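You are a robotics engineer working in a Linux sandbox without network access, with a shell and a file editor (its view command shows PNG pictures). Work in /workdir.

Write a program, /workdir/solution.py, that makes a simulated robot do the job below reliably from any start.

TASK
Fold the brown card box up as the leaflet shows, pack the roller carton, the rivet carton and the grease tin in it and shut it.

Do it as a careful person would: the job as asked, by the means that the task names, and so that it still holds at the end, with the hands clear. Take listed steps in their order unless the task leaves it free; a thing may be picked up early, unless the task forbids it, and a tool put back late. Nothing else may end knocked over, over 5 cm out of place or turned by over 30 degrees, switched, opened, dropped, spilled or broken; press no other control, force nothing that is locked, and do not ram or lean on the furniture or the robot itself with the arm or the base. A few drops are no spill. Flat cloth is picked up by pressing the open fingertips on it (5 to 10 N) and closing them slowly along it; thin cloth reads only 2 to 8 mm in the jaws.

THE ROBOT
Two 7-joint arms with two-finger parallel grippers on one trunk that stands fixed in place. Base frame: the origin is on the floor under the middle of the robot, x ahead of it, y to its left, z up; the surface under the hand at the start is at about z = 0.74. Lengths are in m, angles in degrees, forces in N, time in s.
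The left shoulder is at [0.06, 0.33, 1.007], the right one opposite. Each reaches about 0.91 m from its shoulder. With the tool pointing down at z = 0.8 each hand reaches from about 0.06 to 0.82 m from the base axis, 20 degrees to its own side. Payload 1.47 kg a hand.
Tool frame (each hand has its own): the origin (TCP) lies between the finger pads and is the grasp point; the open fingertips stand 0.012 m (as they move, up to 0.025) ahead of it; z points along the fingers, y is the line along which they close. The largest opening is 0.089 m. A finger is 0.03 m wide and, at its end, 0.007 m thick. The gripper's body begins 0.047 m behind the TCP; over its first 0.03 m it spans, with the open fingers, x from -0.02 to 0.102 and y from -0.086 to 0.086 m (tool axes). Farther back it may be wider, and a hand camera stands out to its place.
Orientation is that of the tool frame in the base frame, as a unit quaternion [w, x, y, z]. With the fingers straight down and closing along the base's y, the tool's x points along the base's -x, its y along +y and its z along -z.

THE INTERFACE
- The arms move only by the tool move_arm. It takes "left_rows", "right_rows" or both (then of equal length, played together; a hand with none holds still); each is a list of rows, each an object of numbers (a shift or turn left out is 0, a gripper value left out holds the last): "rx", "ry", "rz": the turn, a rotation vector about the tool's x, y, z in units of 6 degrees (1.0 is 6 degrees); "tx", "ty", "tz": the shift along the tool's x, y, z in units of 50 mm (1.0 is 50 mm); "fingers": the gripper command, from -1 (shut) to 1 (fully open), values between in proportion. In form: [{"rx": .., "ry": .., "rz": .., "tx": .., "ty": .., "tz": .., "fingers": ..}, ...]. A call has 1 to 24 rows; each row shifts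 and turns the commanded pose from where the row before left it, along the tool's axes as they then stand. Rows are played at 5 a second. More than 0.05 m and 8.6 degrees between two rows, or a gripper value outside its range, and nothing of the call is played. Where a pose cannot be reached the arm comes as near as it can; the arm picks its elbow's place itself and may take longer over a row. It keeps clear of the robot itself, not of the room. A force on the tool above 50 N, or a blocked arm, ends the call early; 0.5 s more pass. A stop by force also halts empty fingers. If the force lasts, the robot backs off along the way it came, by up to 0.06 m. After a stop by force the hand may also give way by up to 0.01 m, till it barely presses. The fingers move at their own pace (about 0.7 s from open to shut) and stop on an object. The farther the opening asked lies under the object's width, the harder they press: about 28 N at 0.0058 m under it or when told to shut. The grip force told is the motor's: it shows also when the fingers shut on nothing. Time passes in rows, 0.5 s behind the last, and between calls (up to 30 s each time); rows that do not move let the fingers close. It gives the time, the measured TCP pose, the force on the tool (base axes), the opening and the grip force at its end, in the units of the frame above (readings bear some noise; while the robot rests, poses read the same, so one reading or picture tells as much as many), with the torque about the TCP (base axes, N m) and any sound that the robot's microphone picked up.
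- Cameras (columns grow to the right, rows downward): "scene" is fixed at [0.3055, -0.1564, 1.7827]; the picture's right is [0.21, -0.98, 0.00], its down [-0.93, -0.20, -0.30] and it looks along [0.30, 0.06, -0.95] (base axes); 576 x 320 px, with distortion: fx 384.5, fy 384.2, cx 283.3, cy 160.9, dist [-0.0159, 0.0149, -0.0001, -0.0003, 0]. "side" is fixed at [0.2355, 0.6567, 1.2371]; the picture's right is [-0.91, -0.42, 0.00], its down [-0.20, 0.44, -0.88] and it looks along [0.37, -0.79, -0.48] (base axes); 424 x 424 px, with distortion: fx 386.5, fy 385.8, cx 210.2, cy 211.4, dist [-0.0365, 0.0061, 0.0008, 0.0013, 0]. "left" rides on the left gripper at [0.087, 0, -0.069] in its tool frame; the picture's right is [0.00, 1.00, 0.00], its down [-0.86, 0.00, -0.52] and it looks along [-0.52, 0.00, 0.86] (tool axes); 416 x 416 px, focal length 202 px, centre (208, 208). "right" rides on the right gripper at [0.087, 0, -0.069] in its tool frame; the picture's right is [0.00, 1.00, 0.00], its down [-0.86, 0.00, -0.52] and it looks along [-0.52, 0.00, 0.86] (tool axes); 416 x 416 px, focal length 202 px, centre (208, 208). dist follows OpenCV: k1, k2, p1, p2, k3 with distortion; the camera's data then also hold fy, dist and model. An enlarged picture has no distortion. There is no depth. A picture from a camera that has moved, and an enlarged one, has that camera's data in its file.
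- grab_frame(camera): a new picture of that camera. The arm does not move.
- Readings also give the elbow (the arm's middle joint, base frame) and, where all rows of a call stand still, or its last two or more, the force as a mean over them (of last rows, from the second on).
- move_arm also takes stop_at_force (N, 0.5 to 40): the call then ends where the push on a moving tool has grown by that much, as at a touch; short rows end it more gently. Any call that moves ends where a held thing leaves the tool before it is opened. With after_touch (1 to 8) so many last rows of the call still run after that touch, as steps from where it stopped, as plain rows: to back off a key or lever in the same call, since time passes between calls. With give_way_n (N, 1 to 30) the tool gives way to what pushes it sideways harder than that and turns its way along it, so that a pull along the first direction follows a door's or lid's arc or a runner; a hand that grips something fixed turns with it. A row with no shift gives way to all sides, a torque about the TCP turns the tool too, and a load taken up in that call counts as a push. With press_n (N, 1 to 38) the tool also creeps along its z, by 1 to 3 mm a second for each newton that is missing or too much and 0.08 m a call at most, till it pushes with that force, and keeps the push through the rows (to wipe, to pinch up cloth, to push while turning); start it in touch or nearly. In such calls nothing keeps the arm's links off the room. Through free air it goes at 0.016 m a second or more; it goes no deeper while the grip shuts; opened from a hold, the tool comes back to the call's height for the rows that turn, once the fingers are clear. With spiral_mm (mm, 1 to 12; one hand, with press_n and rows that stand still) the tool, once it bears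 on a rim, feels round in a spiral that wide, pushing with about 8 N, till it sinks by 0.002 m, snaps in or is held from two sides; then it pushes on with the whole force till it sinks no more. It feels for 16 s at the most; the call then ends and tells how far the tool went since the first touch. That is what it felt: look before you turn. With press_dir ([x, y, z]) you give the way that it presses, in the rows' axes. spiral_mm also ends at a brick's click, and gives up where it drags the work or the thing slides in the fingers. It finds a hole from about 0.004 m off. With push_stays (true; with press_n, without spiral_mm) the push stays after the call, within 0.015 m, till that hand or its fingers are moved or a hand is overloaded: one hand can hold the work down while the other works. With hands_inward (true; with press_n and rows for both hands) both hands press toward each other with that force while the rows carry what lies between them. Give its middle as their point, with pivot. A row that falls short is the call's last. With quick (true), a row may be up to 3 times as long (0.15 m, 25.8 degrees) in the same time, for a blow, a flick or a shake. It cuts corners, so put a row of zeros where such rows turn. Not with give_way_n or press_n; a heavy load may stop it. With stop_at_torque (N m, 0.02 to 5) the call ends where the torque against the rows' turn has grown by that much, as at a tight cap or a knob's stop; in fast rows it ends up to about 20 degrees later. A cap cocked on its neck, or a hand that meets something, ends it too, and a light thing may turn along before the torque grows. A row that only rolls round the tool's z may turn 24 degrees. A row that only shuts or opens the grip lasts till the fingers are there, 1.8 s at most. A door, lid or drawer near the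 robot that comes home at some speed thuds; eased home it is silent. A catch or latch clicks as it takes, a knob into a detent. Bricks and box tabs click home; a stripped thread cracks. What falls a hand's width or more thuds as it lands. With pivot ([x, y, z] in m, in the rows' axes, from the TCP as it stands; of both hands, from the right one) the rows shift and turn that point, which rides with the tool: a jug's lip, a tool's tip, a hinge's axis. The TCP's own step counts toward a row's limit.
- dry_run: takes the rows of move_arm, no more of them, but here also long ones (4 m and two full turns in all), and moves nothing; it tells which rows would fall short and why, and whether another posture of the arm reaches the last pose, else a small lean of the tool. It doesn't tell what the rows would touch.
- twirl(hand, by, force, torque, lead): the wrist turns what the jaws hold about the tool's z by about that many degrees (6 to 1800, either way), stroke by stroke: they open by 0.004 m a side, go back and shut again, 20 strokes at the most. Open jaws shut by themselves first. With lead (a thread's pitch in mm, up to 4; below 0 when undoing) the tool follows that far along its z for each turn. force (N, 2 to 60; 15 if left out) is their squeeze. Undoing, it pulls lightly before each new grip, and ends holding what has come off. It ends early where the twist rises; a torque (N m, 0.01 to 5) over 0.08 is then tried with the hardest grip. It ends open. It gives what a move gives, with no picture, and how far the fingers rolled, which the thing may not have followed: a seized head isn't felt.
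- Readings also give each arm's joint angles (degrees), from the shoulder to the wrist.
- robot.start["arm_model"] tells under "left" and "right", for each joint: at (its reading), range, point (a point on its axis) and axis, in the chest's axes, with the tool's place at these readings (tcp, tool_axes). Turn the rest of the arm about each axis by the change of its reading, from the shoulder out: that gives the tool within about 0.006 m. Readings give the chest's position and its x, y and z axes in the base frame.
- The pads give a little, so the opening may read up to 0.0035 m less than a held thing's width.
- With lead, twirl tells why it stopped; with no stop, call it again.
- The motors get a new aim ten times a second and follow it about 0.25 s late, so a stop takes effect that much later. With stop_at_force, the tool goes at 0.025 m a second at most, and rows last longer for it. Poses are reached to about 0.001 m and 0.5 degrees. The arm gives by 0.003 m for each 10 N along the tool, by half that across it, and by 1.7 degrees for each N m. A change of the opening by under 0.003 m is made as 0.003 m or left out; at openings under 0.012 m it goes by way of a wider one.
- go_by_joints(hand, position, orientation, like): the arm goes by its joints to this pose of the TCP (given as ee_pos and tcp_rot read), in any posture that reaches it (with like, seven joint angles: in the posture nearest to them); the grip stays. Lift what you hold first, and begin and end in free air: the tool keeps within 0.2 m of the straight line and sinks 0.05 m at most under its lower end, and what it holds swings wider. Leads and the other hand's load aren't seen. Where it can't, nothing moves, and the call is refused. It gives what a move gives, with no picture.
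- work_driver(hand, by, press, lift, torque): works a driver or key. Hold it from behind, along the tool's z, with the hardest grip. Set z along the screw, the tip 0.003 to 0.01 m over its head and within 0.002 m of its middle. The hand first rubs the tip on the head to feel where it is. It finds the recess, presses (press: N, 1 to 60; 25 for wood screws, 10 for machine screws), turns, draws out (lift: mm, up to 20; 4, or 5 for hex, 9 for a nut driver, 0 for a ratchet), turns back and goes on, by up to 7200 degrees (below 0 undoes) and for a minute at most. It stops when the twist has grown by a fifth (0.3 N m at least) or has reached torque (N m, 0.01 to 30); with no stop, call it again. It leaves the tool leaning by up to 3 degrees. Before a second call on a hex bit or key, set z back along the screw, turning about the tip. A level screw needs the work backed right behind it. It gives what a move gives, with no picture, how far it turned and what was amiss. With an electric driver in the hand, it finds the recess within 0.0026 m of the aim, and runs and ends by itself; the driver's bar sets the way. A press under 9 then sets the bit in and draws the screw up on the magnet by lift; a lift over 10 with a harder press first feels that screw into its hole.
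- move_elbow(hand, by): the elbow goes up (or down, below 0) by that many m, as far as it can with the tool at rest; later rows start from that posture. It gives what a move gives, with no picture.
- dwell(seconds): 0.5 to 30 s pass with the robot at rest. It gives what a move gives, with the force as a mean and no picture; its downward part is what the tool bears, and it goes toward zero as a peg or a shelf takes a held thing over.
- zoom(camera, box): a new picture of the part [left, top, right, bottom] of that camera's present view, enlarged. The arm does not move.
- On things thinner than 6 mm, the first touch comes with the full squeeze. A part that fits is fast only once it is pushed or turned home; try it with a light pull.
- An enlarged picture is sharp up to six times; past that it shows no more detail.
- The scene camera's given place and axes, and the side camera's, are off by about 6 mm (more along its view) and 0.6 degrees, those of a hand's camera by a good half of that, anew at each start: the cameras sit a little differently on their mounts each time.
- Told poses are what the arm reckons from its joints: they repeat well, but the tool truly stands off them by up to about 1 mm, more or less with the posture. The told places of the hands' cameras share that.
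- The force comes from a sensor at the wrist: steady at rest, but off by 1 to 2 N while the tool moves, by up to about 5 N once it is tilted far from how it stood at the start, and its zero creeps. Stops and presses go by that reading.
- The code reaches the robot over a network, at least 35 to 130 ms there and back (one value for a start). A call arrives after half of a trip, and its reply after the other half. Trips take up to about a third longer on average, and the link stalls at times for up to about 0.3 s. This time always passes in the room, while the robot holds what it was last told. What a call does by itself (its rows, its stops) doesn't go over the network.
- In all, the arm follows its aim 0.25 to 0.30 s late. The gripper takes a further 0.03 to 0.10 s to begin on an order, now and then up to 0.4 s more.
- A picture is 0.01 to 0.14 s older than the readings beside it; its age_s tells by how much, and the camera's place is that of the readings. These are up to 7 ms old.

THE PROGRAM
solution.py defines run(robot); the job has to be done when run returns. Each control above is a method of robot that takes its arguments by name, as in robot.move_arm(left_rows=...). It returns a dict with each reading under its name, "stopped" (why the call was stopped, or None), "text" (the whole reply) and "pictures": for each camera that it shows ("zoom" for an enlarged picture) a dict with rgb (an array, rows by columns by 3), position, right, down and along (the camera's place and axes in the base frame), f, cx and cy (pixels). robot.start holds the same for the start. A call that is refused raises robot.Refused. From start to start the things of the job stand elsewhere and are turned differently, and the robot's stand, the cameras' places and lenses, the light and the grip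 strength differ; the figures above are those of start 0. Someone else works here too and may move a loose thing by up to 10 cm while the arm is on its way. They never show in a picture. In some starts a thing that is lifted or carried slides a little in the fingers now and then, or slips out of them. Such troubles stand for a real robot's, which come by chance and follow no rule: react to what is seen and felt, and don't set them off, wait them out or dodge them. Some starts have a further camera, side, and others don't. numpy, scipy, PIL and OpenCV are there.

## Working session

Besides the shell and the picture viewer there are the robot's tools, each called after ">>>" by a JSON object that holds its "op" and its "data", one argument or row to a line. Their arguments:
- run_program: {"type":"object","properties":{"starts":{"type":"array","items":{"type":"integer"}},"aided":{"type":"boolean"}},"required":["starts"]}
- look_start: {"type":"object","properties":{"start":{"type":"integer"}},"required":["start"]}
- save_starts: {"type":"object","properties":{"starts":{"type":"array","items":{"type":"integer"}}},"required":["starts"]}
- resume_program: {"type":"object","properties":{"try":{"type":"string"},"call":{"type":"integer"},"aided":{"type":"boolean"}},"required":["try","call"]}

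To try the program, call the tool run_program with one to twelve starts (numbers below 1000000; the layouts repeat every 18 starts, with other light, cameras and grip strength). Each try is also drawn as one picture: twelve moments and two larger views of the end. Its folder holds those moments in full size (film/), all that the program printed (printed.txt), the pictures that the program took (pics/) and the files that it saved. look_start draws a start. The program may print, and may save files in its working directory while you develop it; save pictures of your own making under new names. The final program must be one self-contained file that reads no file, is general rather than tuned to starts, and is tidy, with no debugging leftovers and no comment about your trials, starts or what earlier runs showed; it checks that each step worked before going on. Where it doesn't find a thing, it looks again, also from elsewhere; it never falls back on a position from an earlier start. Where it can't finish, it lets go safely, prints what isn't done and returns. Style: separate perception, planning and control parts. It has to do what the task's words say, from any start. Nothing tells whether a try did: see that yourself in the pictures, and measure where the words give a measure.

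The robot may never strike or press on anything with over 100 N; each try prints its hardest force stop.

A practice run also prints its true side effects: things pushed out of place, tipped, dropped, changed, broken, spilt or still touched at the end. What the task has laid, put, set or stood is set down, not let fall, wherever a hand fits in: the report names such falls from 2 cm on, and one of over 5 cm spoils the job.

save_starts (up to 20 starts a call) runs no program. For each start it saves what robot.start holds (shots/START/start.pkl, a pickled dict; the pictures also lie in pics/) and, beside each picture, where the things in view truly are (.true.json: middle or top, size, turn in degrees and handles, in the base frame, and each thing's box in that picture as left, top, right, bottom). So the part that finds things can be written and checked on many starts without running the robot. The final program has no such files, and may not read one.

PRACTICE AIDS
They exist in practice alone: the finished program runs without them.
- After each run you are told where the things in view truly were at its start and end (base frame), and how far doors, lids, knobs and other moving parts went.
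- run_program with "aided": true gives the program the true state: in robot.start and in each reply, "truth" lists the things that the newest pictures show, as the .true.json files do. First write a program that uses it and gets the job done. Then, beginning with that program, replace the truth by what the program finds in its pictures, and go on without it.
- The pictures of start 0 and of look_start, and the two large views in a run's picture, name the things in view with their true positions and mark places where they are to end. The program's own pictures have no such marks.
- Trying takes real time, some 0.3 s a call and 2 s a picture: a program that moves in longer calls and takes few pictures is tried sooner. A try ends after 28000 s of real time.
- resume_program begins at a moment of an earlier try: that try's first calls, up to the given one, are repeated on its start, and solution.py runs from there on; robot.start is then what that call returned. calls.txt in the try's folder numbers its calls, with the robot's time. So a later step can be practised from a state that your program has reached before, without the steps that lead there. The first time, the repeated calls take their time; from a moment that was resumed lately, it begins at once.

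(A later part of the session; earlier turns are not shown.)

>>> {"op": "run_program", "data": {
  "starts": [240,241,242,243,244,245,248,249,250]
}}

```text
start 240: the program ran to its end; ended at 1002 s after 574 calls; force stops 0; side effects: none; picture: runs/064_start240/film.png
truly, at the start (base frame, m): brown card box middle [0.522, 0.143, 0.741], turned 160.0 degrees; roller carton middle [0.455, 0.441, 0.75], turned -111.0 degrees; brown card box inside top [0.522, 0.141, 0.743], turned 160.0 degrees; rivet carton middle [0.564, 0.414, 0.748], turned -178.0 degrees; grease tin middle [0.668, -0.229, 0.748], turned -26.0 degrees; brown card box right front ear middle [0.456, 0.292, 0.741], turned to -0.0 degrees (shut 90.0, open 0.0); brown card box back wall middle [0.482, 0.032, 0.741], turned to -0.0 degrees (shut 90.0, open 0.0); brown card box inner wall middle [0.582, 0.31, 0.741], turned to -0.0 degrees (shut 90.0, open 0.0); brown card box lid middle [0.444, -0.075, 0.741], turned to 0.0 degrees (shut 90.0, open 0.0); brown card box wall top middle [0.572, 0.282, 0.741], turned to -0.0 degrees (shut 90.0, open 0.0); brown card box right back ear middle [0.376, 0.071, 0.741], turned to 0.0 degrees (shut 90.0, open 0.0); green tray middle [0.673, 0.617, 0.752], turned -90.0 degrees; brown card box right lid wing middle [0.346, -0.043, 0.741], turned to 0.0 degrees (shut 90.0, open 0.0); brown card box left back ear middle [0.589, -0.006, 0.741], turned to 0.0 degrees (shut 90.0, open 0.0); brown card box front wall middle [0.562, 0.254, 0.741], turned to -0.0 degrees (shut 90.0, open 0.0); brown card box left lid wing middle [0.539, -0.113, 0.741], turned to 0.0 degrees (shut 90.0, open 0.0)
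truly, at the end (base frame, m): brown card box middle [0.486, 0.099, 0.741], turned 179.0 degrees; roller carton middle [0.462, 0.058, 0.753], turned 180.0 degrees; brown card box inside top [0.486, 0.098, 0.743], turned 179.0 degrees; rivet carton middle [0.452, 0.131, 0.751], turned 179.0 degrees; grease tin middle [0.527, 0.117, 0.751], turned -26.0 degrees; brown card box wall top middle [0.487, 0.188, 0.795], turned to 85.9 degrees (shut 90.0, open 0.0); brown card box lid flap middle [0.487, 0.18, 0.772], turned to 87.2 degrees (shut 90.0, open 0.0); brown card box front wall middle [0.487, 0.191, 0.768], turned to 89.5 degrees (shut 90.0, open 0.0); brown card box inner wall middle [0.487, 0.184, 0.769], turned to 93.4 degrees (shut 90.0, open 0.0); brown card box lid middle [0.486, 0.092, 0.794], turned to 92.5 degrees (shut 90.0, open 0.0); brown card box right front ear middle [0.43, 0.189, 0.768], turned to 89.6 degrees (shut 90.0, open 0.0); brown card box left front ear middle [0.545, 0.187, 0.768], turned to 89.6 degrees (shut 90.0, open 0.0); brown card box right lid wing middle [0.406, 0.097, 0.773], turned to 95.8 degrees (shut 90.0, open 0.0); brown card box left lid wing middle [0.566, 0.095, 0.774], turned to 97.2 degrees (shut 90.0, open 0.0); brown card box back wall middle [0.485, 0.007, 0.768], turned to 87.7 degrees (shut 90.0, open 0.0); brown card box right side middle [0.4, 0.101, 0.768], turned to 89.5 degrees (shut 90.0, open 0.0)
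truly, parts that move: brown card box right front ear turns from 90 (shut) to 0 (open) degrees: -0 at the start, -28.1 to 151.9 on the way, 89.6 at the end; brown card box back wall turns from 90 (shut) to 0 (open) degrees: -0 at the start, -0.1 to 87.7 on the way, 87.7 at the end; brown card box inner wall turns from 90 (shut) to 0 (open) degrees: -0 at the start, -1 to 107.4 on the way, 93.4 at the end; brown card box lid turns from 90 (shut) to 0 (open) degrees: 0 at the start, -0.7 to 92.6 on the way, 92.5 at the end; brown card box wall top turns from 90 (shut) to 0 (open) degrees: -0 at the start, -0 to 153.4 on the way, 85.9 at the end; brown card box right back ear turns from 90 (shut) to 0 (open) degrees: 0 at the start, -28 to 152.4 on the way, 89.3 at the end; brown card box right lid wing turns from 90 (shut) to 0 (open) degrees: 0 at the start, -0.1 to 160 on the way, 95.8 at the end; brown card box left back ear turns from 90 (shut) to 0 (open) degrees: 0 at the start, -27.9 to 150.7 on the way, 87.7 at the end
The box is folded, packed and shut.

start 241: the program ran to its end; ended at 1025 s after 589 calls; force stops 0; side effects: none; picture: runs/064_start241/film.png
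truly, at the start (base frame, m): brown card box middle [0.548, -0.013, 0.741], turned 169.0 degrees; roller carton middle [0.545, 0.273, 0.75], turned 78.0 degrees; brown card box inside top [0.548, -0.015, 0.743], turned 169.0 degrees; rivet carton middle [0.694, 0.266, 0.748], turned -127.0 degrees; grease tin middle [0.457, -0.44, 0.748], turned 136.0 degrees; brown card box right back ear middle [0.415, -0.107, 0.741], turned to 0.0 degrees (shut 90.0, open 0.0); brown card box right lid wing middle [0.403, -0.224, 0.741], turned to 0.0 degrees (shut 90.0, open 0.0); brown card box back wall middle [0.526, -0.129, 0.741], turned to -0.0 degrees (shut 90.0, open 0.0); brown card box lid middle [0.505, -0.24, 0.741], turned to 0.0 degrees (shut 90.0, open 0.0); brown card box right front ear middle [0.459, 0.124, 0.741], turned to -0.0 degrees (shut 90.0, open 0.0); brown card box right side middle [0.437, 0.008, 0.741], turned to 0.0 degrees (shut 90.0, open 0.0); brown card box lid flap middle [0.484, -0.347, 0.741], turned to 0.0 degrees (shut 90.0, open 0.0); brown card box left lid wing middle [0.605, -0.263, 0.741], turned to 0.0 degrees (shut 90.0, open 0.0); brown card box left back ear middle [0.637, -0.15, 0.741], turned to 0.0 degrees (shut 90.0, open 0.0); brown card box inner wall middle [0.582, 0.161, 0.741], turned to -0.0 degrees (shut 90.0, open 0.0); brown card box wall top middle [0.576, 0.132, 0.741], turned to -0.0 degrees (shut 90.0, open 0.0)
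truly, at the end (base frame, m): brown card box middle [0.487, -0.014, 0.741], turned 179.0 degrees; roller carton middle [0.46, -0.052, 0.753], turned -1.0 degrees; brown card box inside top [0.486, -0.016, 0.743], turned 179.0 degrees; rivet carton middle [0.452, 0.019, 0.751], turned 179.0 degrees; grease tin middle [0.526, 0.002, 0.751], turned 134.0 degrees; brown card box wall top middle [0.489, 0.075, 0.795], turned to 85.0 degrees (shut 90.0, open 0.0); brown card box lid flap middle [0.489, 0.066, 0.774], turned to 87.7 degrees (shut 90.0, open 0.0); brown card box front wall middle [0.489, 0.078, 0.768], turned to 89.5 degrees (shut 90.0, open 0.0); brown card box inner wall middle [0.489, 0.071, 0.769], turned to 94.2 degrees (shut 90.0, open 0.0); brown card box lid middle [0.486, -0.021, 0.795], turned to 92.0 degrees (shut 90.0, open 0.0); brown card box right front ear middle [0.431, 0.076, 0.768], turned to 89.6 degrees (shut 90.0, open 0.0); brown card box left front ear middle [0.546, 0.073, 0.768], turned to 89.6 degrees (shut 90.0, open 0.0); brown card box right lid wing middle [0.407, -0.015, 0.774], turned to 96.3 degrees (shut 90.0, open 0.0); brown card box left lid wing middle [0.566, -0.019, 0.774], turned to 96.4 degrees (shut 90.0, open 0.0); brown card box right side middle [0.4, -0.012, 0.768], turned to 89.5 degrees (shut 90.0, open 0.0); brown card box left side middle [0.573, -0.016, 0.768], turned to 89.5 degrees (shut 90.0, open 0.0)
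truly, parts that move: brown card box right back ear turns from 90 (shut) to 0 (open) degrees: 0 at the start, -28.5 to 152.4 on the way, 89.1 at the end; brown card box right lid wing turns from 90 (shut) to 0 (open) degrees: 0 at the start, -0.3 to 160.8 on the way, 96.3 at the end; brown card box back wall turns from 90 (shut) to 0 (open) degrees: -0 at the start, -0.1 to 90.5 on the way, 90.5 at the end; brown card box lid turns from 90 (shut) to 0 (open) degrees: 0 at the start, -0.7 to 92 on the way, 92 at the end; brown card box right front ear turns from 90 (shut) to 0 (open) degrees: -0 at the start, -28.6 to 150.7 on the way, 89.6 at the end; brown card box right side turns from 90 (shut) to 0 (open) degrees: 0 at the start, -0.1 to 147 on the way, 89.5 at the end; brown card box lid flap turns from 90 (shut) to 0 (open) degrees: 0 at the start, 0 to 130.5 on the way, 87.7 at the end; brown card box left lid wing turns from 90 (shut) to 0 (open) degrees: 0 at the start, 0 to 161.4 on the way, 96.4 at the end
The box is folded, packed and shut.

start 242: the program ran to its end; ended at 987 s after 584 calls; force stops 0; side effects: none; picture: runs/064_start242/film.png
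truly, at the start (base frame, m): brown card box middle [0.499, 0.029, 0.741], turned 164.0 degrees; roller carton middle [0.412, 0.326, 0.75], turned -139.0 degrees; brown card box inside top [0.499, 0.027, 0.743], turned 164.0 degrees; rivet carton middle [0.61, 0.319, 0.748], turned 41.0 degrees; grease tin middle [0.568, -0.367, 0.748], turned -119.0 degrees; brown card box right front ear middle [0.422, 0.173, 0.741], turned to -0.0 degrees (shut 90.0, open 0.0); brown card box lid middle [0.436, -0.194, 0.741], turned to 0.0 degrees (shut 90.0, open 0.0); brown card box back wall middle [0.467, -0.085, 0.741], turned to -0.0 degrees (shut 90.0, open 0.0); brown card box wall top middle [0.539, 0.171, 0.741], turned to -0.0 degrees (shut 90.0, open 0.0); brown card box front wall middle [0.531, 0.143, 0.741], turned to -0.0 degrees (shut 90.0, open 0.0); brown card box inner wall middle [0.547, 0.2, 0.741], turned to -0.0 degrees (shut 90.0, open 0.0); brown card box right side middle [0.39, 0.059, 0.741], turned to 0.0 degrees (shut 90.0, open 0.0); brown card box right lid wing middle [0.337, -0.169, 0.741], turned to 0.0 degrees (shut 90.0, open 0.0); brown card box right back ear middle [0.358, -0.054, 0.741], turned to 0.0 degrees (shut 90.0, open 0.0); brown card box left lid wing middle [0.534, -0.225, 0.741], turned to 0.0 degrees (shut 90.0, open 0.0); brown card box left back ear middle [0.576, -0.115, 0.741], turned to 0.0 degrees (shut 90.0, open 0.0)
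truly, at the end (base frame, m): brown card box middle [0.49, 0.054, 0.741], turned -178.0 degrees; roller carton middle [0.468, 0.012, 0.753], turned -179.0 degrees; brown card box inside top [0.49, 0.052, 0.743], turned -178.0 degrees; rivet carton middle [0.453, 0.084, 0.751], turned 1.0 degrees; grease tin middle [0.535, 0.072, 0.751], turned -118.0 degrees; brown card box wall top middle [0.488, 0.142, 0.795], turned to 87.4 degrees (shut 90.0, open 0.0); brown card box lid flap middle [0.488, 0.134, 0.774], turned to 87.8 degrees (shut 90.0, open 0.0); brown card box front wall middle [0.488, 0.145, 0.768], turned to 89.5 degrees (shut 90.0, open 0.0); brown card box inner wall middle [0.488, 0.138, 0.769], turned to 91.8 degrees (shut 90.0, open 0.0); brown card box lid middle [0.49, 0.046, 0.795], turned to 91.9 degrees (shut 90.0, open 0.0); brown card box left front ear middle [0.545, 0.144, 0.768], turned to 89.6 degrees (shut 90.0, open 0.0); brown card box right front ear middle [0.43, 0.14, 0.768], turned to 89.6 degrees (shut 90.0, open 0.0); brown card box left lid wing middle [0.569, 0.052, 0.775], turned to 97.6 degrees (shut 90.0, open 0.0); brown card box right lid wing middle [0.41, 0.048, 0.775], turned to 94.2 degrees (shut 90.0, open 0.0); brown card box left side middle [0.577, 0.056, 0.768], turned to 89.4 degrees (shut 90.0, open 0.0); brown card box right side middle [0.403, 0.051, 0.768], turned to 89.4 degrees (shut 90.0, open 0.0)
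truly, parts that move: brown card box right front ear turns from 90 (shut) to 0 (open) degrees: -0 at the start, -29.8 to 156.5 on the way, 89.6 at the end; brown card box lid turns from 90 (shut) to 0 (open) degrees: 0 at the start, -0.9 to 92.1 on the way, 91.9 at the end; brown card box back wall turns from 90 (shut) to 0 (open) degrees: -0 at the start, -0.2 to 90.5 on the way, 90.5 at the end; brown card box wall top turns from 90 (shut) to 0 (open) degrees: -0 at the start, -0 to 153.6 on the way, 87.4 at the end; brown card box front wall turns from 90 (shut) to 0 (open) degrees: -0 at the start, -0.1 to 89.9 on the way, 89.5 at the end; brown card box inner wall turns from 90 (shut) to 0 (open) degrees: -0 at the start, -1.5 to 109.2 on the way, 91.8 at the end; brown card box right side turns from 90 (shut) to 0 (open) degrees: 0 at the start, 0 to 147.3 on the way, 89.4 at the end; brown card box right lid wing turns from 90 (shut) to 0 (open) degrees: 0 at the start, 0 to 157.4 on the way, 94.2 at the end
The box is folded, packed and shut.

start 243: the program ran to its end; ended at 1023 s after 585 calls; force stops 0; side effects: none; picture: runs/064_start243/film.png
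truly, at the start (base frame, m): brown card box middle [0.555, -0.036, 0.741], turned -173.0 degrees; roller carton middle [0.453, 0.207, 0.75], turned 165.0 degrees; brown card box inside top [0.555, -0.038, 0.743], turned -173.0 degrees; rivet carton middle [0.666, 0.211, 0.748], turned 99.0 degrees; grease tin middle [0.504, -0.498, 0.748], turned 68.0 degrees; brown card box lid middle [0.584, -0.265, 0.741], turned to 0.0 degrees (shut 90.0, open 0.0); brown card box right lid wing middle [0.483, -0.282, 0.741], turned to 0.0 degrees (shut 90.0, open 0.0); brown card box lid flap middle [0.598, -0.373, 0.741], turned to 0.0 degrees (shut 90.0, open 0.0); brown card box back wall middle [0.57, -0.153, 0.741], turned to -0.0 degrees (shut 90.0, open 0.0); brown card box left lid wing middle [0.687, -0.256, 0.741], turned to 0.0 degrees (shut 90.0, open 0.0); brown card box right back ear middle [0.458, -0.167, 0.741], turned to 0.0 degrees (shut 90.0, open 0.0); leaflet middle [0.783, -0.113, 0.887], turned -90.0 degrees; brown card box left back ear middle [0.682, -0.138, 0.741], turned to 0.0 degrees (shut 90.0, open 0.0); brown card box right front ear middle [0.428, 0.066, 0.741], turned to -0.0 degrees (shut 90.0, open 0.0); brown card box inner wall middle [0.533, 0.14, 0.741], turned to -0.0 degrees (shut 90.0, open 0.0); brown card box wall top middle [0.536, 0.111, 0.741], turned to -0.0 degrees (shut 90.0, open 0.0)
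truly, at the end (base frame, m): brown card box middle [0.538, 0.014, 0.741], turned -180.0 degrees; roller carton middle [0.513, -0.026, 0.753], turned -179.0 degrees; brown card box inside top [0.538, 0.012, 0.743], turned -180.0 degrees; rivet carton middle [0.507, 0.046, 0.751], turned -180.0 degrees; grease tin middle [0.576, 0.033, 0.751], turned 69.0 degrees; brown card box wall top middle [0.537, 0.103, 0.795], turned to 85.8 degrees (shut 90.0, open 0.0); brown card box lid flap middle [0.537, 0.094, 0.773], turned to 87.6 degrees (shut 90.0, open 0.0); brown card box front wall middle [0.537, 0.106, 0.768], turned to 89.5 degrees (shut 90.0, open 0.0); brown card box inner wall middle [0.537, 0.099, 0.769], turned to 93.4 degrees (shut 90.0, open 0.0); brown card box lid middle [0.538, 0.007, 0.795], turned to 92.1 degrees (shut 90.0, open 0.0); brown card box left front ear middle [0.595, 0.103, 0.768], turned to 89.6 degrees (shut 90.0, open 0.0); brown card box right front ear middle [0.48, 0.102, 0.768], turned to 89.6 degrees (shut 90.0, open 0.0); brown card box left lid wing middle [0.618, 0.011, 0.774], turned to 96.7 degrees (shut 90.0, open 0.0); brown card box right lid wing middle [0.459, 0.01, 0.774], turned to 96.5 degrees (shut 90.0, open 0.0); brown card box back wall middle [0.539, -0.079, 0.768], turned to 87.6 degrees (shut 90.0, open 0.0); brown card box left side middle [0.625, 0.015, 0.768], turned to 89.5 degrees (shut 90.0, open 0.0)
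truly, parts that move: brown card box lid turns from 90 (shut) to 0 (open) degrees: 0 at the start, -0.7 to 92.2 on the way, 92.1 at the end; brown card box right lid wing turns from 90 (shut) to 0 (open) degrees: 0 at the start, 0 to 161.1 on the way, 96.5 at the end; brown card box lid flap turns from 90 (shut) to 0 (open) degrees: 0 at the start, 0 to 131.8 on the way, 87.6 at the end; brown card box back wall turns from 90 (shut) to 0 (open) degrees: -0 at the start, -0.3 to 90.5 on the way, 87.6 at the end; brown card box left lid wing turns from 90 (shut) to 0 (open) degrees: 0 at the start, 0 to 161.6 on the way, 96.7 at the end; brown card box right back ear turns from 90 (shut) to 0 (open) degrees: 0 at the start, -27.9 to 152.3 on the way, 88.9 at the end; brown card box left back ear turns from 90 (shut) to 0 (open) degrees: 0 at the start, -29.4 to 152.9 on the way, 89.4 at the end; brown card box right front ear turns from 90 (shut) to 0 (open) degrees: -0 at the start, -27.9 to 151.5 on the way, 89.6 at the end
The box is folded, packed and shut.

start 244: the program ran to its end; ended at 1047 s after 597 calls; force stops 0; side effects: none; picture: runs/064_start244/film.png
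truly, at the start (base frame, m): brown card box middle [0.452, -0.034, 0.741], turned 164.0 degrees; roller carton middle [0.384, 0.213, 0.75], turned -84.0 degrees; brown card box inside top [0.452, -0.036, 0.743], turned 164.0 degrees; rivet carton middle [0.545, 0.234, 0.748], turned 106.0 degrees; grease tin middle [0.493, -0.431, 0.748], turned -161.0 degrees; brown card box lid middle [0.389, -0.257, 0.741], turned to -0.0 degrees (shut 90.0, open 0.0); brown card box right front ear middle [0.376, 0.11, 0.741], turned to -0.0 degrees (shut 90.0, open 0.0); brown card box inner wall middle [0.501, 0.136, 0.741], turned to -0.0 degrees (shut 90.0, open 0.0); brown card box back wall middle [0.42, -0.148, 0.741], turned to -0.0 degrees (shut 90.0, open 0.0); brown card box wall top middle [0.493, 0.108, 0.741], turned to -0.0 degrees (shut 90.0, open 0.0); brown card box left lid wing middle [0.487, -0.288, 0.741], turned to 0.0 degrees (shut 90.0, open 0.0); brown card box right lid wing middle [0.289, -0.232, 0.741], turned to 0.0 degrees (shut 90.0, open 0.0); brown card box front wall middle [0.485, 0.079, 0.741], turned to -0.0 degrees (shut 90.0, open 0.0); brown card box left back ear middle [0.529, -0.179, 0.741], turned to 0.0 degrees (shut 90.0, open 0.0); brown card box right back ear middle [0.311, -0.116, 0.741], turned to 0.0 degrees (shut 90.0, open 0.0); brown card box lid flap middle [0.359, -0.361, 0.741], turned to 0.0 degrees (shut 90.0, open 0.0)
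truly, at the end (base frame, m): brown card box middle [0.49, -0.003, 0.741], turned -178.0 degrees; roller carton middle [0.467, -0.043, 0.753], turned 2.0 degrees; brown card box inside top [0.49, -0.004, 0.743], turned -178.0 degrees; rivet carton middle [0.458, 0.029, 0.751], turned -178.0 degrees; grease tin middle [0.531, 0.016, 0.751], turned -160.0 degrees; brown card box wall top middle [0.487, 0.086, 0.795], turned to 84.0 degrees (shut 90.0, open 0.0); brown card box front wall middle [0.487, 0.089, 0.768], turned to 89.5 degrees (shut 90.0, open 0.0); brown card box inner wall middle [0.488, 0.082, 0.769], turned to 95.2 degrees (shut 90.0, open 0.0); brown card box lid flap middle [0.488, 0.078, 0.77], turned to 86.6 degrees (shut 90.0, open 0.0); brown card box left front ear middle [0.544, 0.087, 0.768], turned to 89.6 degrees (shut 90.0, open 0.0); brown card box lid middle [0.49, -0.01, 0.793], turned to 93.2 degrees (shut 90.0, open 0.0); brown card box right front ear middle [0.43, 0.084, 0.768], turned to 89.6 degrees (shut 90.0, open 0.0); brown card box left lid wing middle [0.569, -0.004, 0.772], turned to 98.1 degrees (shut 90.0, open 0.0); brown card box right lid wing middle [0.41, -0.009, 0.772], turned to 95.3 degrees (shut 90.0, open 0.0); brown card box left side middle [0.576, 0.0, 0.768], turned to 90.7 degrees (shut 90.0, open 0.0); brown card box back wall middle [0.492, -0.095, 0.768], turned to 87.7 degrees (shut 90.0, open 0.0)
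truly, parts that move: brown card box lid turns from 90 (shut) to 0 (open) degrees: -0 at the start, -0.8 to 93.2 on the way, 93.2 at the end; brown card box right front ear turns from 90 (shut) to 0 (open) degrees: -0 at the start, -28.7 to 150.3 on the way, 89.6 at the end; brown card box inner wall turns from 90 (shut) to 0 (open) degrees: -0 at the start, -1.1 to 107.2 on the way, 95.2 at the end; brown card box back wall turns from 90 (shut) to 0 (open) degrees: -0 at the start, -0.3 to 90.5 on the way, 87.7 at the end; brown card box wall top turns from 90 (shut) to 0 (open) degrees: -0 at the start, -0 to 151.8 on the way, 84 at the end; brown card box left lid wing turns from 90 (shut) to 0 (open) degrees: 0 at the start, 0 to 163.9 on the way, 98.1 at the end; brown card box right lid wing turns from 90 (shut) to 0 (open) degrees: 0 at the start, 0 to 160 on the way, 95.3 at the end; brown card box front wall turns from 90 (shut) to 0 (open) degrees: -0 at the start, -0.1 to 89.9 on the way, 89.5 at the end
pack the roller carton: the grip on the roller carton missed
The box is folded, packed and shut.

start 245: the program ran to its end; ended at 1054 s after 602 calls; force stops 0; side effects: none; picture: runs/064_start245/film.png
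truly, at the start (base frame, m): brown card box middle [0.639, -0.128, 0.741], turned -177.0 degrees; roller carton middle [0.747, 0.167, 0.75], turned -139.0 degrees; brown card box inside top [0.639, -0.129, 0.743], turned -177.0 degrees; rivet carton middle [0.563, 0.147, 0.748], turned -126.0 degrees; grease tin middle [0.581, -0.559, 0.748], turned 15.0 degrees; brown card box right back ear middle [0.531, -0.251, 0.741], turned to 0.0 degrees (shut 90.0, open 0.0); brown card box right lid wing middle [0.547, -0.367, 0.741], turned to 0.0 degrees (shut 90.0, open 0.0); brown card box right side middle [0.526, -0.133, 0.741], turned to 0.0 degrees (shut 90.0, open 0.0); brown card box back wall middle [0.644, -0.246, 0.741], turned to -0.0 degrees (shut 90.0, open 0.0); brown card box lid middle [0.65, -0.359, 0.741], turned to 0.0 degrees (shut 90.0, open 0.0); brown card box right front ear middle [0.52, -0.016, 0.741], turned to -0.0 degrees (shut 90.0, open 0.0); brown card box lid flap middle [0.655, -0.467, 0.741], turned to 0.0 degrees (shut 90.0, open 0.0); brown card box left lid wing middle [0.753, -0.357, 0.741], turned to 0.0 degrees (shut 90.0, open 0.0); brown card box left back ear middle [0.757, -0.24, 0.741], turned to 0.0 degrees (shut 90.0, open 0.0); brown card box inner wall middle [0.63, 0.05, 0.741], turned to -0.0 degrees (shut 90.0, open 0.0); brown card box wall top middle [0.632, 0.02, 0.741], turned to -0.0 degrees (shut 90.0, open 0.0)
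truly, at the end (base frame, m): brown card box middle [0.586, -0.008, 0.741], turned -179.0 degrees; roller carton middle [0.563, -0.05, 0.753], turned -179.0 degrees; brown card box inside top [0.586, -0.01, 0.743], turned -179.0 degrees; rivet carton middle [0.553, 0.023, 0.751], turned -178.0 degrees; grease tin middle [0.626, 0.011, 0.751], turned 13.0 degrees; brown card box wall top middle [0.584, 0.08, 0.795], turned to 85.2 degrees (shut 90.0, open 0.0); brown card box lid flap middle [0.584, 0.072, 0.772], turned to 87.2 degrees (shut 90.0, open 0.0); brown card box front wall middle [0.584, 0.083, 0.768], turned to 89.5 degrees (shut 90.0, open 0.0); brown card box inner wall middle [0.584, 0.076, 0.769], turned to 94.0 degrees (shut 90.0, open 0.0); brown card box lid middle [0.586, -0.015, 0.794], turned to 92.6 degrees (shut 90.0, open 0.0); brown card box left front ear middle [0.64, 0.081, 0.767], turned to 89.6 degrees (shut 90.0, open 0.0); brown card box right front ear middle [0.527, 0.079, 0.768], turned to 89.6 degrees (shut 90.0, open 0.0); brown card box left lid wing middle [0.665, -0.01, 0.774], turned to 99.6 degrees (shut 90.0, open 0.0); brown card box right lid wing middle [0.507, -0.014, 0.773], turned to 98.0 degrees (shut 90.0, open 0.0); brown card box back wall middle [0.588, -0.101, 0.768], turned to 87.7 degrees (shut 90.0, open 0.0); brown card box left side middle [0.672, -0.006, 0.768], turned to 91.2 degrees (shut 90.0, open 0.0)
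truly, parts that move: brown card box right back ear turns from 90 (shut) to 0 (open) degrees: 0 at the start, -46.3 to 152.1 on the way, 88.6 at the end; brown card box right lid wing turns from 90 (shut) to 0 (open) degrees: 0 at the start, -5.4 to 163.4 on the way, 98 at the end; brown card box right side turns from 90 (shut) to 0 (open) degrees: 0 at the start, -3.6 to 151.3 on the way, 90.2 at the end; brown card box back wall turns from 90 (shut) to 0 (open) degrees: -0 at the start, -0.3 to 90.5 on the way, 87.7 at the end; brown card box lid turns from 90 (shut) to 0 (open) degrees: 0 at the start, -0.7 to 92.6 on the way, 92.6 at the end; brown card box right front ear turns from 90 (shut) to 0 (open) degrees: -0 at the start, -46.4 to 153.4 on the way, 89.6 at the end; brown card box lid flap turns from 90 (shut) to 0 (open) degrees: 0 at the start, 0 to 134.1 on the way, 87.2 at the end; brown card box left lid wing turns from 90 (shut) to 0 (open) degrees: 0 at the start, 0 to 166.1 on the way, 99.6 at the end
The box is folded, packed and shut.

start 248: the program ran to its end; ended at 1008 s after 613 calls; force stops 0; side effects: none; picture: runs/064_start248/film.png
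truly, at the start (base frame, m): brown card box middle [0.466, -0.02, 0.741], turned 179.0 degrees; roller carton middle [0.488, 0.237, 0.75], turned 129.0 degrees; brown card box inside top [0.466, -0.021, 0.743], turned 179.0 degrees; rivet carton middle [0.604, 0.211, 0.748], turned 4.0 degrees; grease tin middle [0.569, -0.472, 0.748], turned -10.0 degrees; brown card box inner wall middle [0.47, 0.158, 0.741], turned to -0.0 degrees (shut 90.0, open 0.0); brown card box wall top middle [0.47, 0.128, 0.741], turned to -0.0 degrees (shut 90.0, open 0.0); brown card box front wall middle [0.469, 0.099, 0.741], turned to -0.0 degrees (shut 90.0, open 0.0); brown card box right front ear middle [0.356, 0.1, 0.741], turned to -0.0 degrees (shut 90.0, open 0.0); brown card box left front ear middle [0.582, 0.095, 0.741], turned to -0.0 degrees (shut 90.0, open 0.0); brown card box lid middle [0.461, -0.251, 0.741], turned to 0.0 degrees (shut 90.0, open 0.0); brown card box right lid wing middle [0.358, -0.252, 0.741], turned to 0.0 degrees (shut 90.0, open 0.0); brown card box back wall middle [0.464, -0.138, 0.741], turned to -0.0 degrees (shut 90.0, open 0.0); brown card box right back ear middle [0.351, -0.135, 0.741], turned to 0.0 degrees (shut 90.0, open 0.0); brown card box right side middle [0.353, -0.017, 0.741], turned to 0.0 degrees (shut 90.0, open 0.0); brown card box left side middle [0.58, -0.022, 0.741], turned to 0.0 degrees (shut 90.0, open 0.0)
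truly, at the end (base frame, m): brown card box middle [0.491, -0.033, 0.741], turned -179.0 degrees; roller carton middle [0.468, -0.075, 0.753], turned -179.0 degrees; brown card box inside top [0.492, -0.035, 0.743], turned -179.0 degrees; rivet carton middle [0.457, -0.002, 0.751], turned 0.0 degrees; grease tin middle [0.533, -0.015, 0.751], turned -9.0 degrees; brown card box wall top middle [0.491, 0.056, 0.795], turned to 84.8 degrees (shut 90.0, open 0.0); brown card box lid flap middle [0.491, 0.047, 0.771], turned to 87.0 degrees (shut 90.0, open 0.0); brown card box front wall middle [0.491, 0.059, 0.768], turned to 89.5 degrees (shut 90.0, open 0.0); brown card box inner wall middle [0.491, 0.052, 0.769], turned to 94.4 degrees (shut 90.0, open 0.0); brown card box lid middle [0.492, -0.04, 0.794], turned to 92.8 degrees (shut 90.0, open 0.0); brown card box left front ear middle [0.547, 0.056, 0.768], turned to 89.6 degrees (shut 90.0, open 0.0); brown card box right front ear middle [0.434, 0.055, 0.768], turned to 89.6 degrees (shut 90.0, open 0.0); brown card box left lid wing middle [0.57, -0.036, 0.773], turned to 98.6 degrees (shut 90.0, open 0.0); brown card box right lid wing middle [0.412, -0.038, 0.773], turned to 97.0 degrees (shut 90.0, open 0.0); brown card box back wall middle [0.492, -0.126, 0.768], turned to 87.7 degrees (shut 90.0, open 0.0); brown card box left side middle [0.578, -0.032, 0.768], turned to 90.7 degrees (shut 90.0, open 0.0)
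truly, parts that move: brown card box inner wall turns from 90 (shut) to 0 (open) degrees: -0 at the start, -1.1 to 107.3 on the way, 94.4 at the end; brown card box wall top turns from 90 (shut) to 0 (open) degrees: -0 at the start, -0 to 152.4 on the way, 84.8 at the end; brown card box front wall turns from 90 (shut) to 0 (open) degrees: -0 at the start, -0.1 to 89.9 on the way, 89.5 at the end; brown card box right front ear turns from 90 (shut) to 0 (open) degrees: -0 at the start, -50.4 to 151.2 on the way, 89.6 at the end; brown card box left front ear turns from 90 (shut) to 0 (open) degrees: -0 at the start, -61.9 to 153 on the way, 89.6 at the end; brown card box lid turns from 90 (shut) to 0 (open) degrees: 0 at the start, -0.7 to 92.8 on the way, 92.8 at the end; brown card box right lid wing turns from 90 (shut) to 0 (open) degrees: 0 at the start, 0 to 162 on the way, 97 at the end; brown card box back wall turns from 90 (shut) to 0 (open) degrees: -0 at the start, -0.2 to 87.7 on the way, 87.7 at the end
fold the flap: the finger slipped off the edge
The box is folded, packed and shut.

start 249: the program ran to its end; ended at 1023 s after 592 calls; force stops 0; side effects: none; picture: runs/064_start249/film.png
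truly, at the start (base frame, m): brown card box middle [0.542, 0.094, 0.741], turned 171.0 degrees; roller carton middle [0.755, 0.258, 0.75], turned 66.0 degrees; brown card box inside top [0.542, 0.092, 0.743], turned 171.0 degrees; rivet carton middle [0.467, 0.348, 0.748], turned 129.0 degrees; grease tin middle [0.502, -0.332, 0.748], turned -179.0 degrees; brown card box lid middle [0.508, -0.135, 0.741], turned to 0.0 degrees (shut 90.0, open 0.0); brown card box left lid wing middle [0.609, -0.153, 0.741], turned to 0.0 degrees (shut 90.0, open 0.0); brown card box back wall middle [0.525, -0.023, 0.741], turned to -0.0 degrees (shut 90.0, open 0.0); brown card box left back ear middle [0.636, -0.039, 0.741], turned to 0.0 degrees (shut 90.0, open 0.0); leaflet middle [0.784, -0.025, 0.887], turned -90.0 degrees; brown card box inner wall middle [0.568, 0.27, 0.741], turned to -0.0 degrees (shut 90.0, open 0.0); brown card box wall top middle [0.564, 0.241, 0.741], turned to -0.0 degrees (shut 90.0, open 0.0); brown card box right front ear middle [0.448, 0.227, 0.741], turned to -0.0 degrees (shut 90.0, open 0.0); brown card box right lid wing middle [0.406, -0.123, 0.741], turned to 0.0 degrees (shut 90.0, open 0.0); brown card box lid flap middle [0.492, -0.242, 0.741], turned to 0.0 degrees (shut 90.0, open 0.0); brown card box right back ear middle [0.413, -0.006, 0.741], turned to 0.0 degrees (shut 90.0, open 0.0)
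truly, at the end (base frame, m): brown card box middle [0.502, 0.094, 0.741], turned 176.0 degrees; roller carton middle [0.473, 0.055, 0.753], turned 176.0 degrees; brown card box inside top [0.501, 0.092, 0.743], turned 176.0 degrees; rivet carton middle [0.469, 0.126, 0.751], turned 176.0 degrees; grease tin middle [0.545, 0.11, 0.751], turned 178.0 degrees; brown card box wall top middle [0.507, 0.182, 0.795], turned to 85.3 degrees (shut 90.0, open 0.0); brown card box lid flap middle [0.507, 0.174, 0.773], turned to 87.6 degrees (shut 90.0, open 0.0); brown card box front wall middle [0.507, 0.185, 0.768], turned to 89.5 degrees (shut 90.0, open 0.0); brown card box inner wall middle [0.507, 0.178, 0.769], turned to 93.9 degrees (shut 90.0, open 0.0); brown card box right front ear middle [0.45, 0.186, 0.768], turned to 89.6 degrees (shut 90.0, open 0.0); brown card box lid middle [0.501, 0.087, 0.795], turned to 92.1 degrees (shut 90.0, open 0.0); brown card box left front ear middle [0.564, 0.178, 0.768], turned to 89.6 degrees (shut 90.0, open 0.0); brown card box right lid wing middle [0.421, 0.095, 0.774], turned to 95.2 degrees (shut 90.0, open 0.0); brown card box left lid wing middle [0.58, 0.085, 0.774], turned to 97.9 degrees (shut 90.0, open 0.0); brown card box right side middle [0.415, 0.099, 0.768], turned to 89.5 degrees (shut 90.0, open 0.0); brown card box back wall middle [0.496, 0.001, 0.768], turned to 87.6 degrees (shut 90.0, open 0.0)
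truly, parts that move: brown card box lid turns from 90 (shut) to 0 (open) degrees: 0 at the start, -0.8 to 92.1 on the way, 92.1 at the end; brown card box left lid wing turns from 90 (shut) to 0 (open) degrees: 0 at the start, 0 to 163.6 on the way, 97.9 at the end; brown card box back wall turns from 90 (shut) to 0 (open) degrees: -0 at the start, -0.1 to 87.6 on the way, 87.6 at the end; brown card box left back ear turns from 90 (shut) to 0 (open) degrees: 0 at the start, -31.9 to 149.9 on the way, 87.4 at the end; brown card box inner wall turns from 90 (shut) to 0 (open) degrees: -0 at the start, -1.2 to 109.1 on the way, 93.9 at the end; brown card box wall top turns from 90 (shut) to 0 (open) degrees: -0 at the start, -0 to 153.1 on the way, 85.3 at the end; brown card box right front ear turns from 90 (shut) to 0 (open) degrees: -0 at the start, -28 to 150.5 on the way, 89.6 at the end; brown card box right lid wing turns from 90 (shut) to 0 (open) degrees: 0 at the start, -0.1 to 159 on the way, 95.2 at the end
fold the far side: it slipped out of the fingers
The box is folded, packed and shut.

start 250: the program ran to its end; ended at 1076 s after 609 calls; force stops 0; side effects: none; picture: runs/064_start250/film.png
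truly, at the start (base frame, m): brown card box middle [0.544, 0.086, 0.741], turned -178.0 degrees; roller carton middle [0.494, 0.382, 0.75], turned -102.0 degrees; brown card box inside top [0.544, 0.084, 0.743], turned -178.0 degrees; rivet carton middle [0.756, 0.304, 0.748], turned -128.0 degrees; grease tin middle [0.552, -0.371, 0.748], turned 0.0 degrees; brown card box inner wall middle [0.537, 0.263, 0.741], turned to -0.0 degrees (shut 90.0, open 0.0); brown card box wall top middle [0.539, 0.234, 0.741], turned to -0.0 degrees (shut 90.0, open 0.0); brown card box front wall middle [0.54, 0.204, 0.741], turned to -0.0 degrees (shut 90.0, open 0.0); brown card box right lid wing middle [0.45, -0.152, 0.741], turned to 0.0 degrees (shut 90.0, open 0.0); brown card box left front ear middle [0.653, 0.208, 0.741], turned to -0.0 degrees (shut 90.0, open 0.0); brown card box right front ear middle [0.427, 0.199, 0.741], turned to -0.0 degrees (shut 90.0, open 0.0); brown card box right back ear middle [0.436, -0.036, 0.741], turned to 0.0 degrees (shut 90.0, open 0.0); brown card box lid middle [0.553, -0.145, 0.741], turned to 0.0 degrees (shut 90.0, open 0.0); brown card box lid flap middle [0.557, -0.253, 0.741], turned to 0.0 degrees (shut 90.0, open 0.0); brown card box back wall middle [0.549, -0.032, 0.741], turned to -0.0 degrees (shut 90.0, open 0.0); green tray middle [0.723, 0.567, 0.752], turned -90.0 degrees
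truly, at the end (base frame, m): brown card box middle [0.592, 0.075, 0.741], turned -179.0 degrees; roller carton middle [0.566, 0.035, 0.753], turned -179.0 degrees; brown card box inside top [0.592, 0.073, 0.743], turned -179.0 degrees; rivet carton middle [0.557, 0.106, 0.751], turned -179.0 degrees; grease tin middle [0.632, 0.095, 0.751], turned -1.0 degrees; brown card box wall top middle [0.59, 0.164, 0.795], turned to 83.1 degrees (shut 90.0, open 0.0); brown card box front wall middle [0.59, 0.167, 0.768], turned to 89.5 degrees (shut 90.0, open 0.0); brown card box inner wall middle [0.59, 0.16, 0.769], turned to 96.1 degrees (shut 90.0, open 0.0); brown card box lid flap middle [0.59, 0.156, 0.766], turned to 86.8 degrees (shut 90.0, open 0.0); brown card box left front ear middle [0.647, 0.164, 0.768], turned to 89.6 degrees (shut 90.0, open 0.0); brown card box right front ear middle [0.533, 0.163, 0.768], turned to 89.6 degrees (shut 90.0, open 0.0); brown card box lid middle [0.592, 0.069, 0.791], turned to 93.2 degrees (shut 90.0, open 0.0); brown card box left lid wing middle [0.671, 0.073, 0.771], turned to 97.4 degrees (shut 90.0, open 0.0); brown card box right lid wing middle [0.511, 0.071, 0.77], turned to 94.8 degrees (shut 90.0, open 0.0); brown card box left side middle [0.678, 0.076, 0.768], turned to 90.0 degrees (shut 90.0, open 0.0); brown card box right side middle [0.505, 0.074, 0.768], turned to 89.5 degrees (shut 90.0, open 0.0)
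truly, parts that move: brown card box inner wall turns from 90 (shut) to 0 (open) degrees: -0 at the start, -1 to 107.4 on the way, 96.1 at the end; brown card box wall top turns from 90 (shut) to 0 (open) degrees: -0 at the start, -0 to 154.5 on the way, 83.1 at the end; brown card box front wall turns from 90 (shut) to 0 (open) degrees: -0 at the start, -0.1 to 89.9 on the way, 89.5 at the end; brown card box right lid wing turns from 90 (shut) to 0 (open) degrees: 0 at the start, 0 to 159.3 on the way, 94.8 at the end; brown card box left front ear turns from 90 (shut) to 0 (open) degrees: -0 at the start, -45.5 to 150.5 on the way, 89.6 at the end; brown card box right front ear turns from 90 (shut) to 0 (open) degrees: -0 at the start, -27.9 to 154.1 on the way, 89.6 at the end; brown card box right back ear turns from 90 (shut) to 0 (open) degrees: 0 at the start, -27.9 to 153.9 on the way, 89.9 at the end; brown card box lid turns from 90 (shut) to 0 (open) degrees: 0 at the start, -0.8 to 93.2 on the way, 93.2 at the end
pack the grease tin: the grip on the grease tin missed
pack the grease tin: the grease tin has been moved
The box is folded, packed and shut.
```

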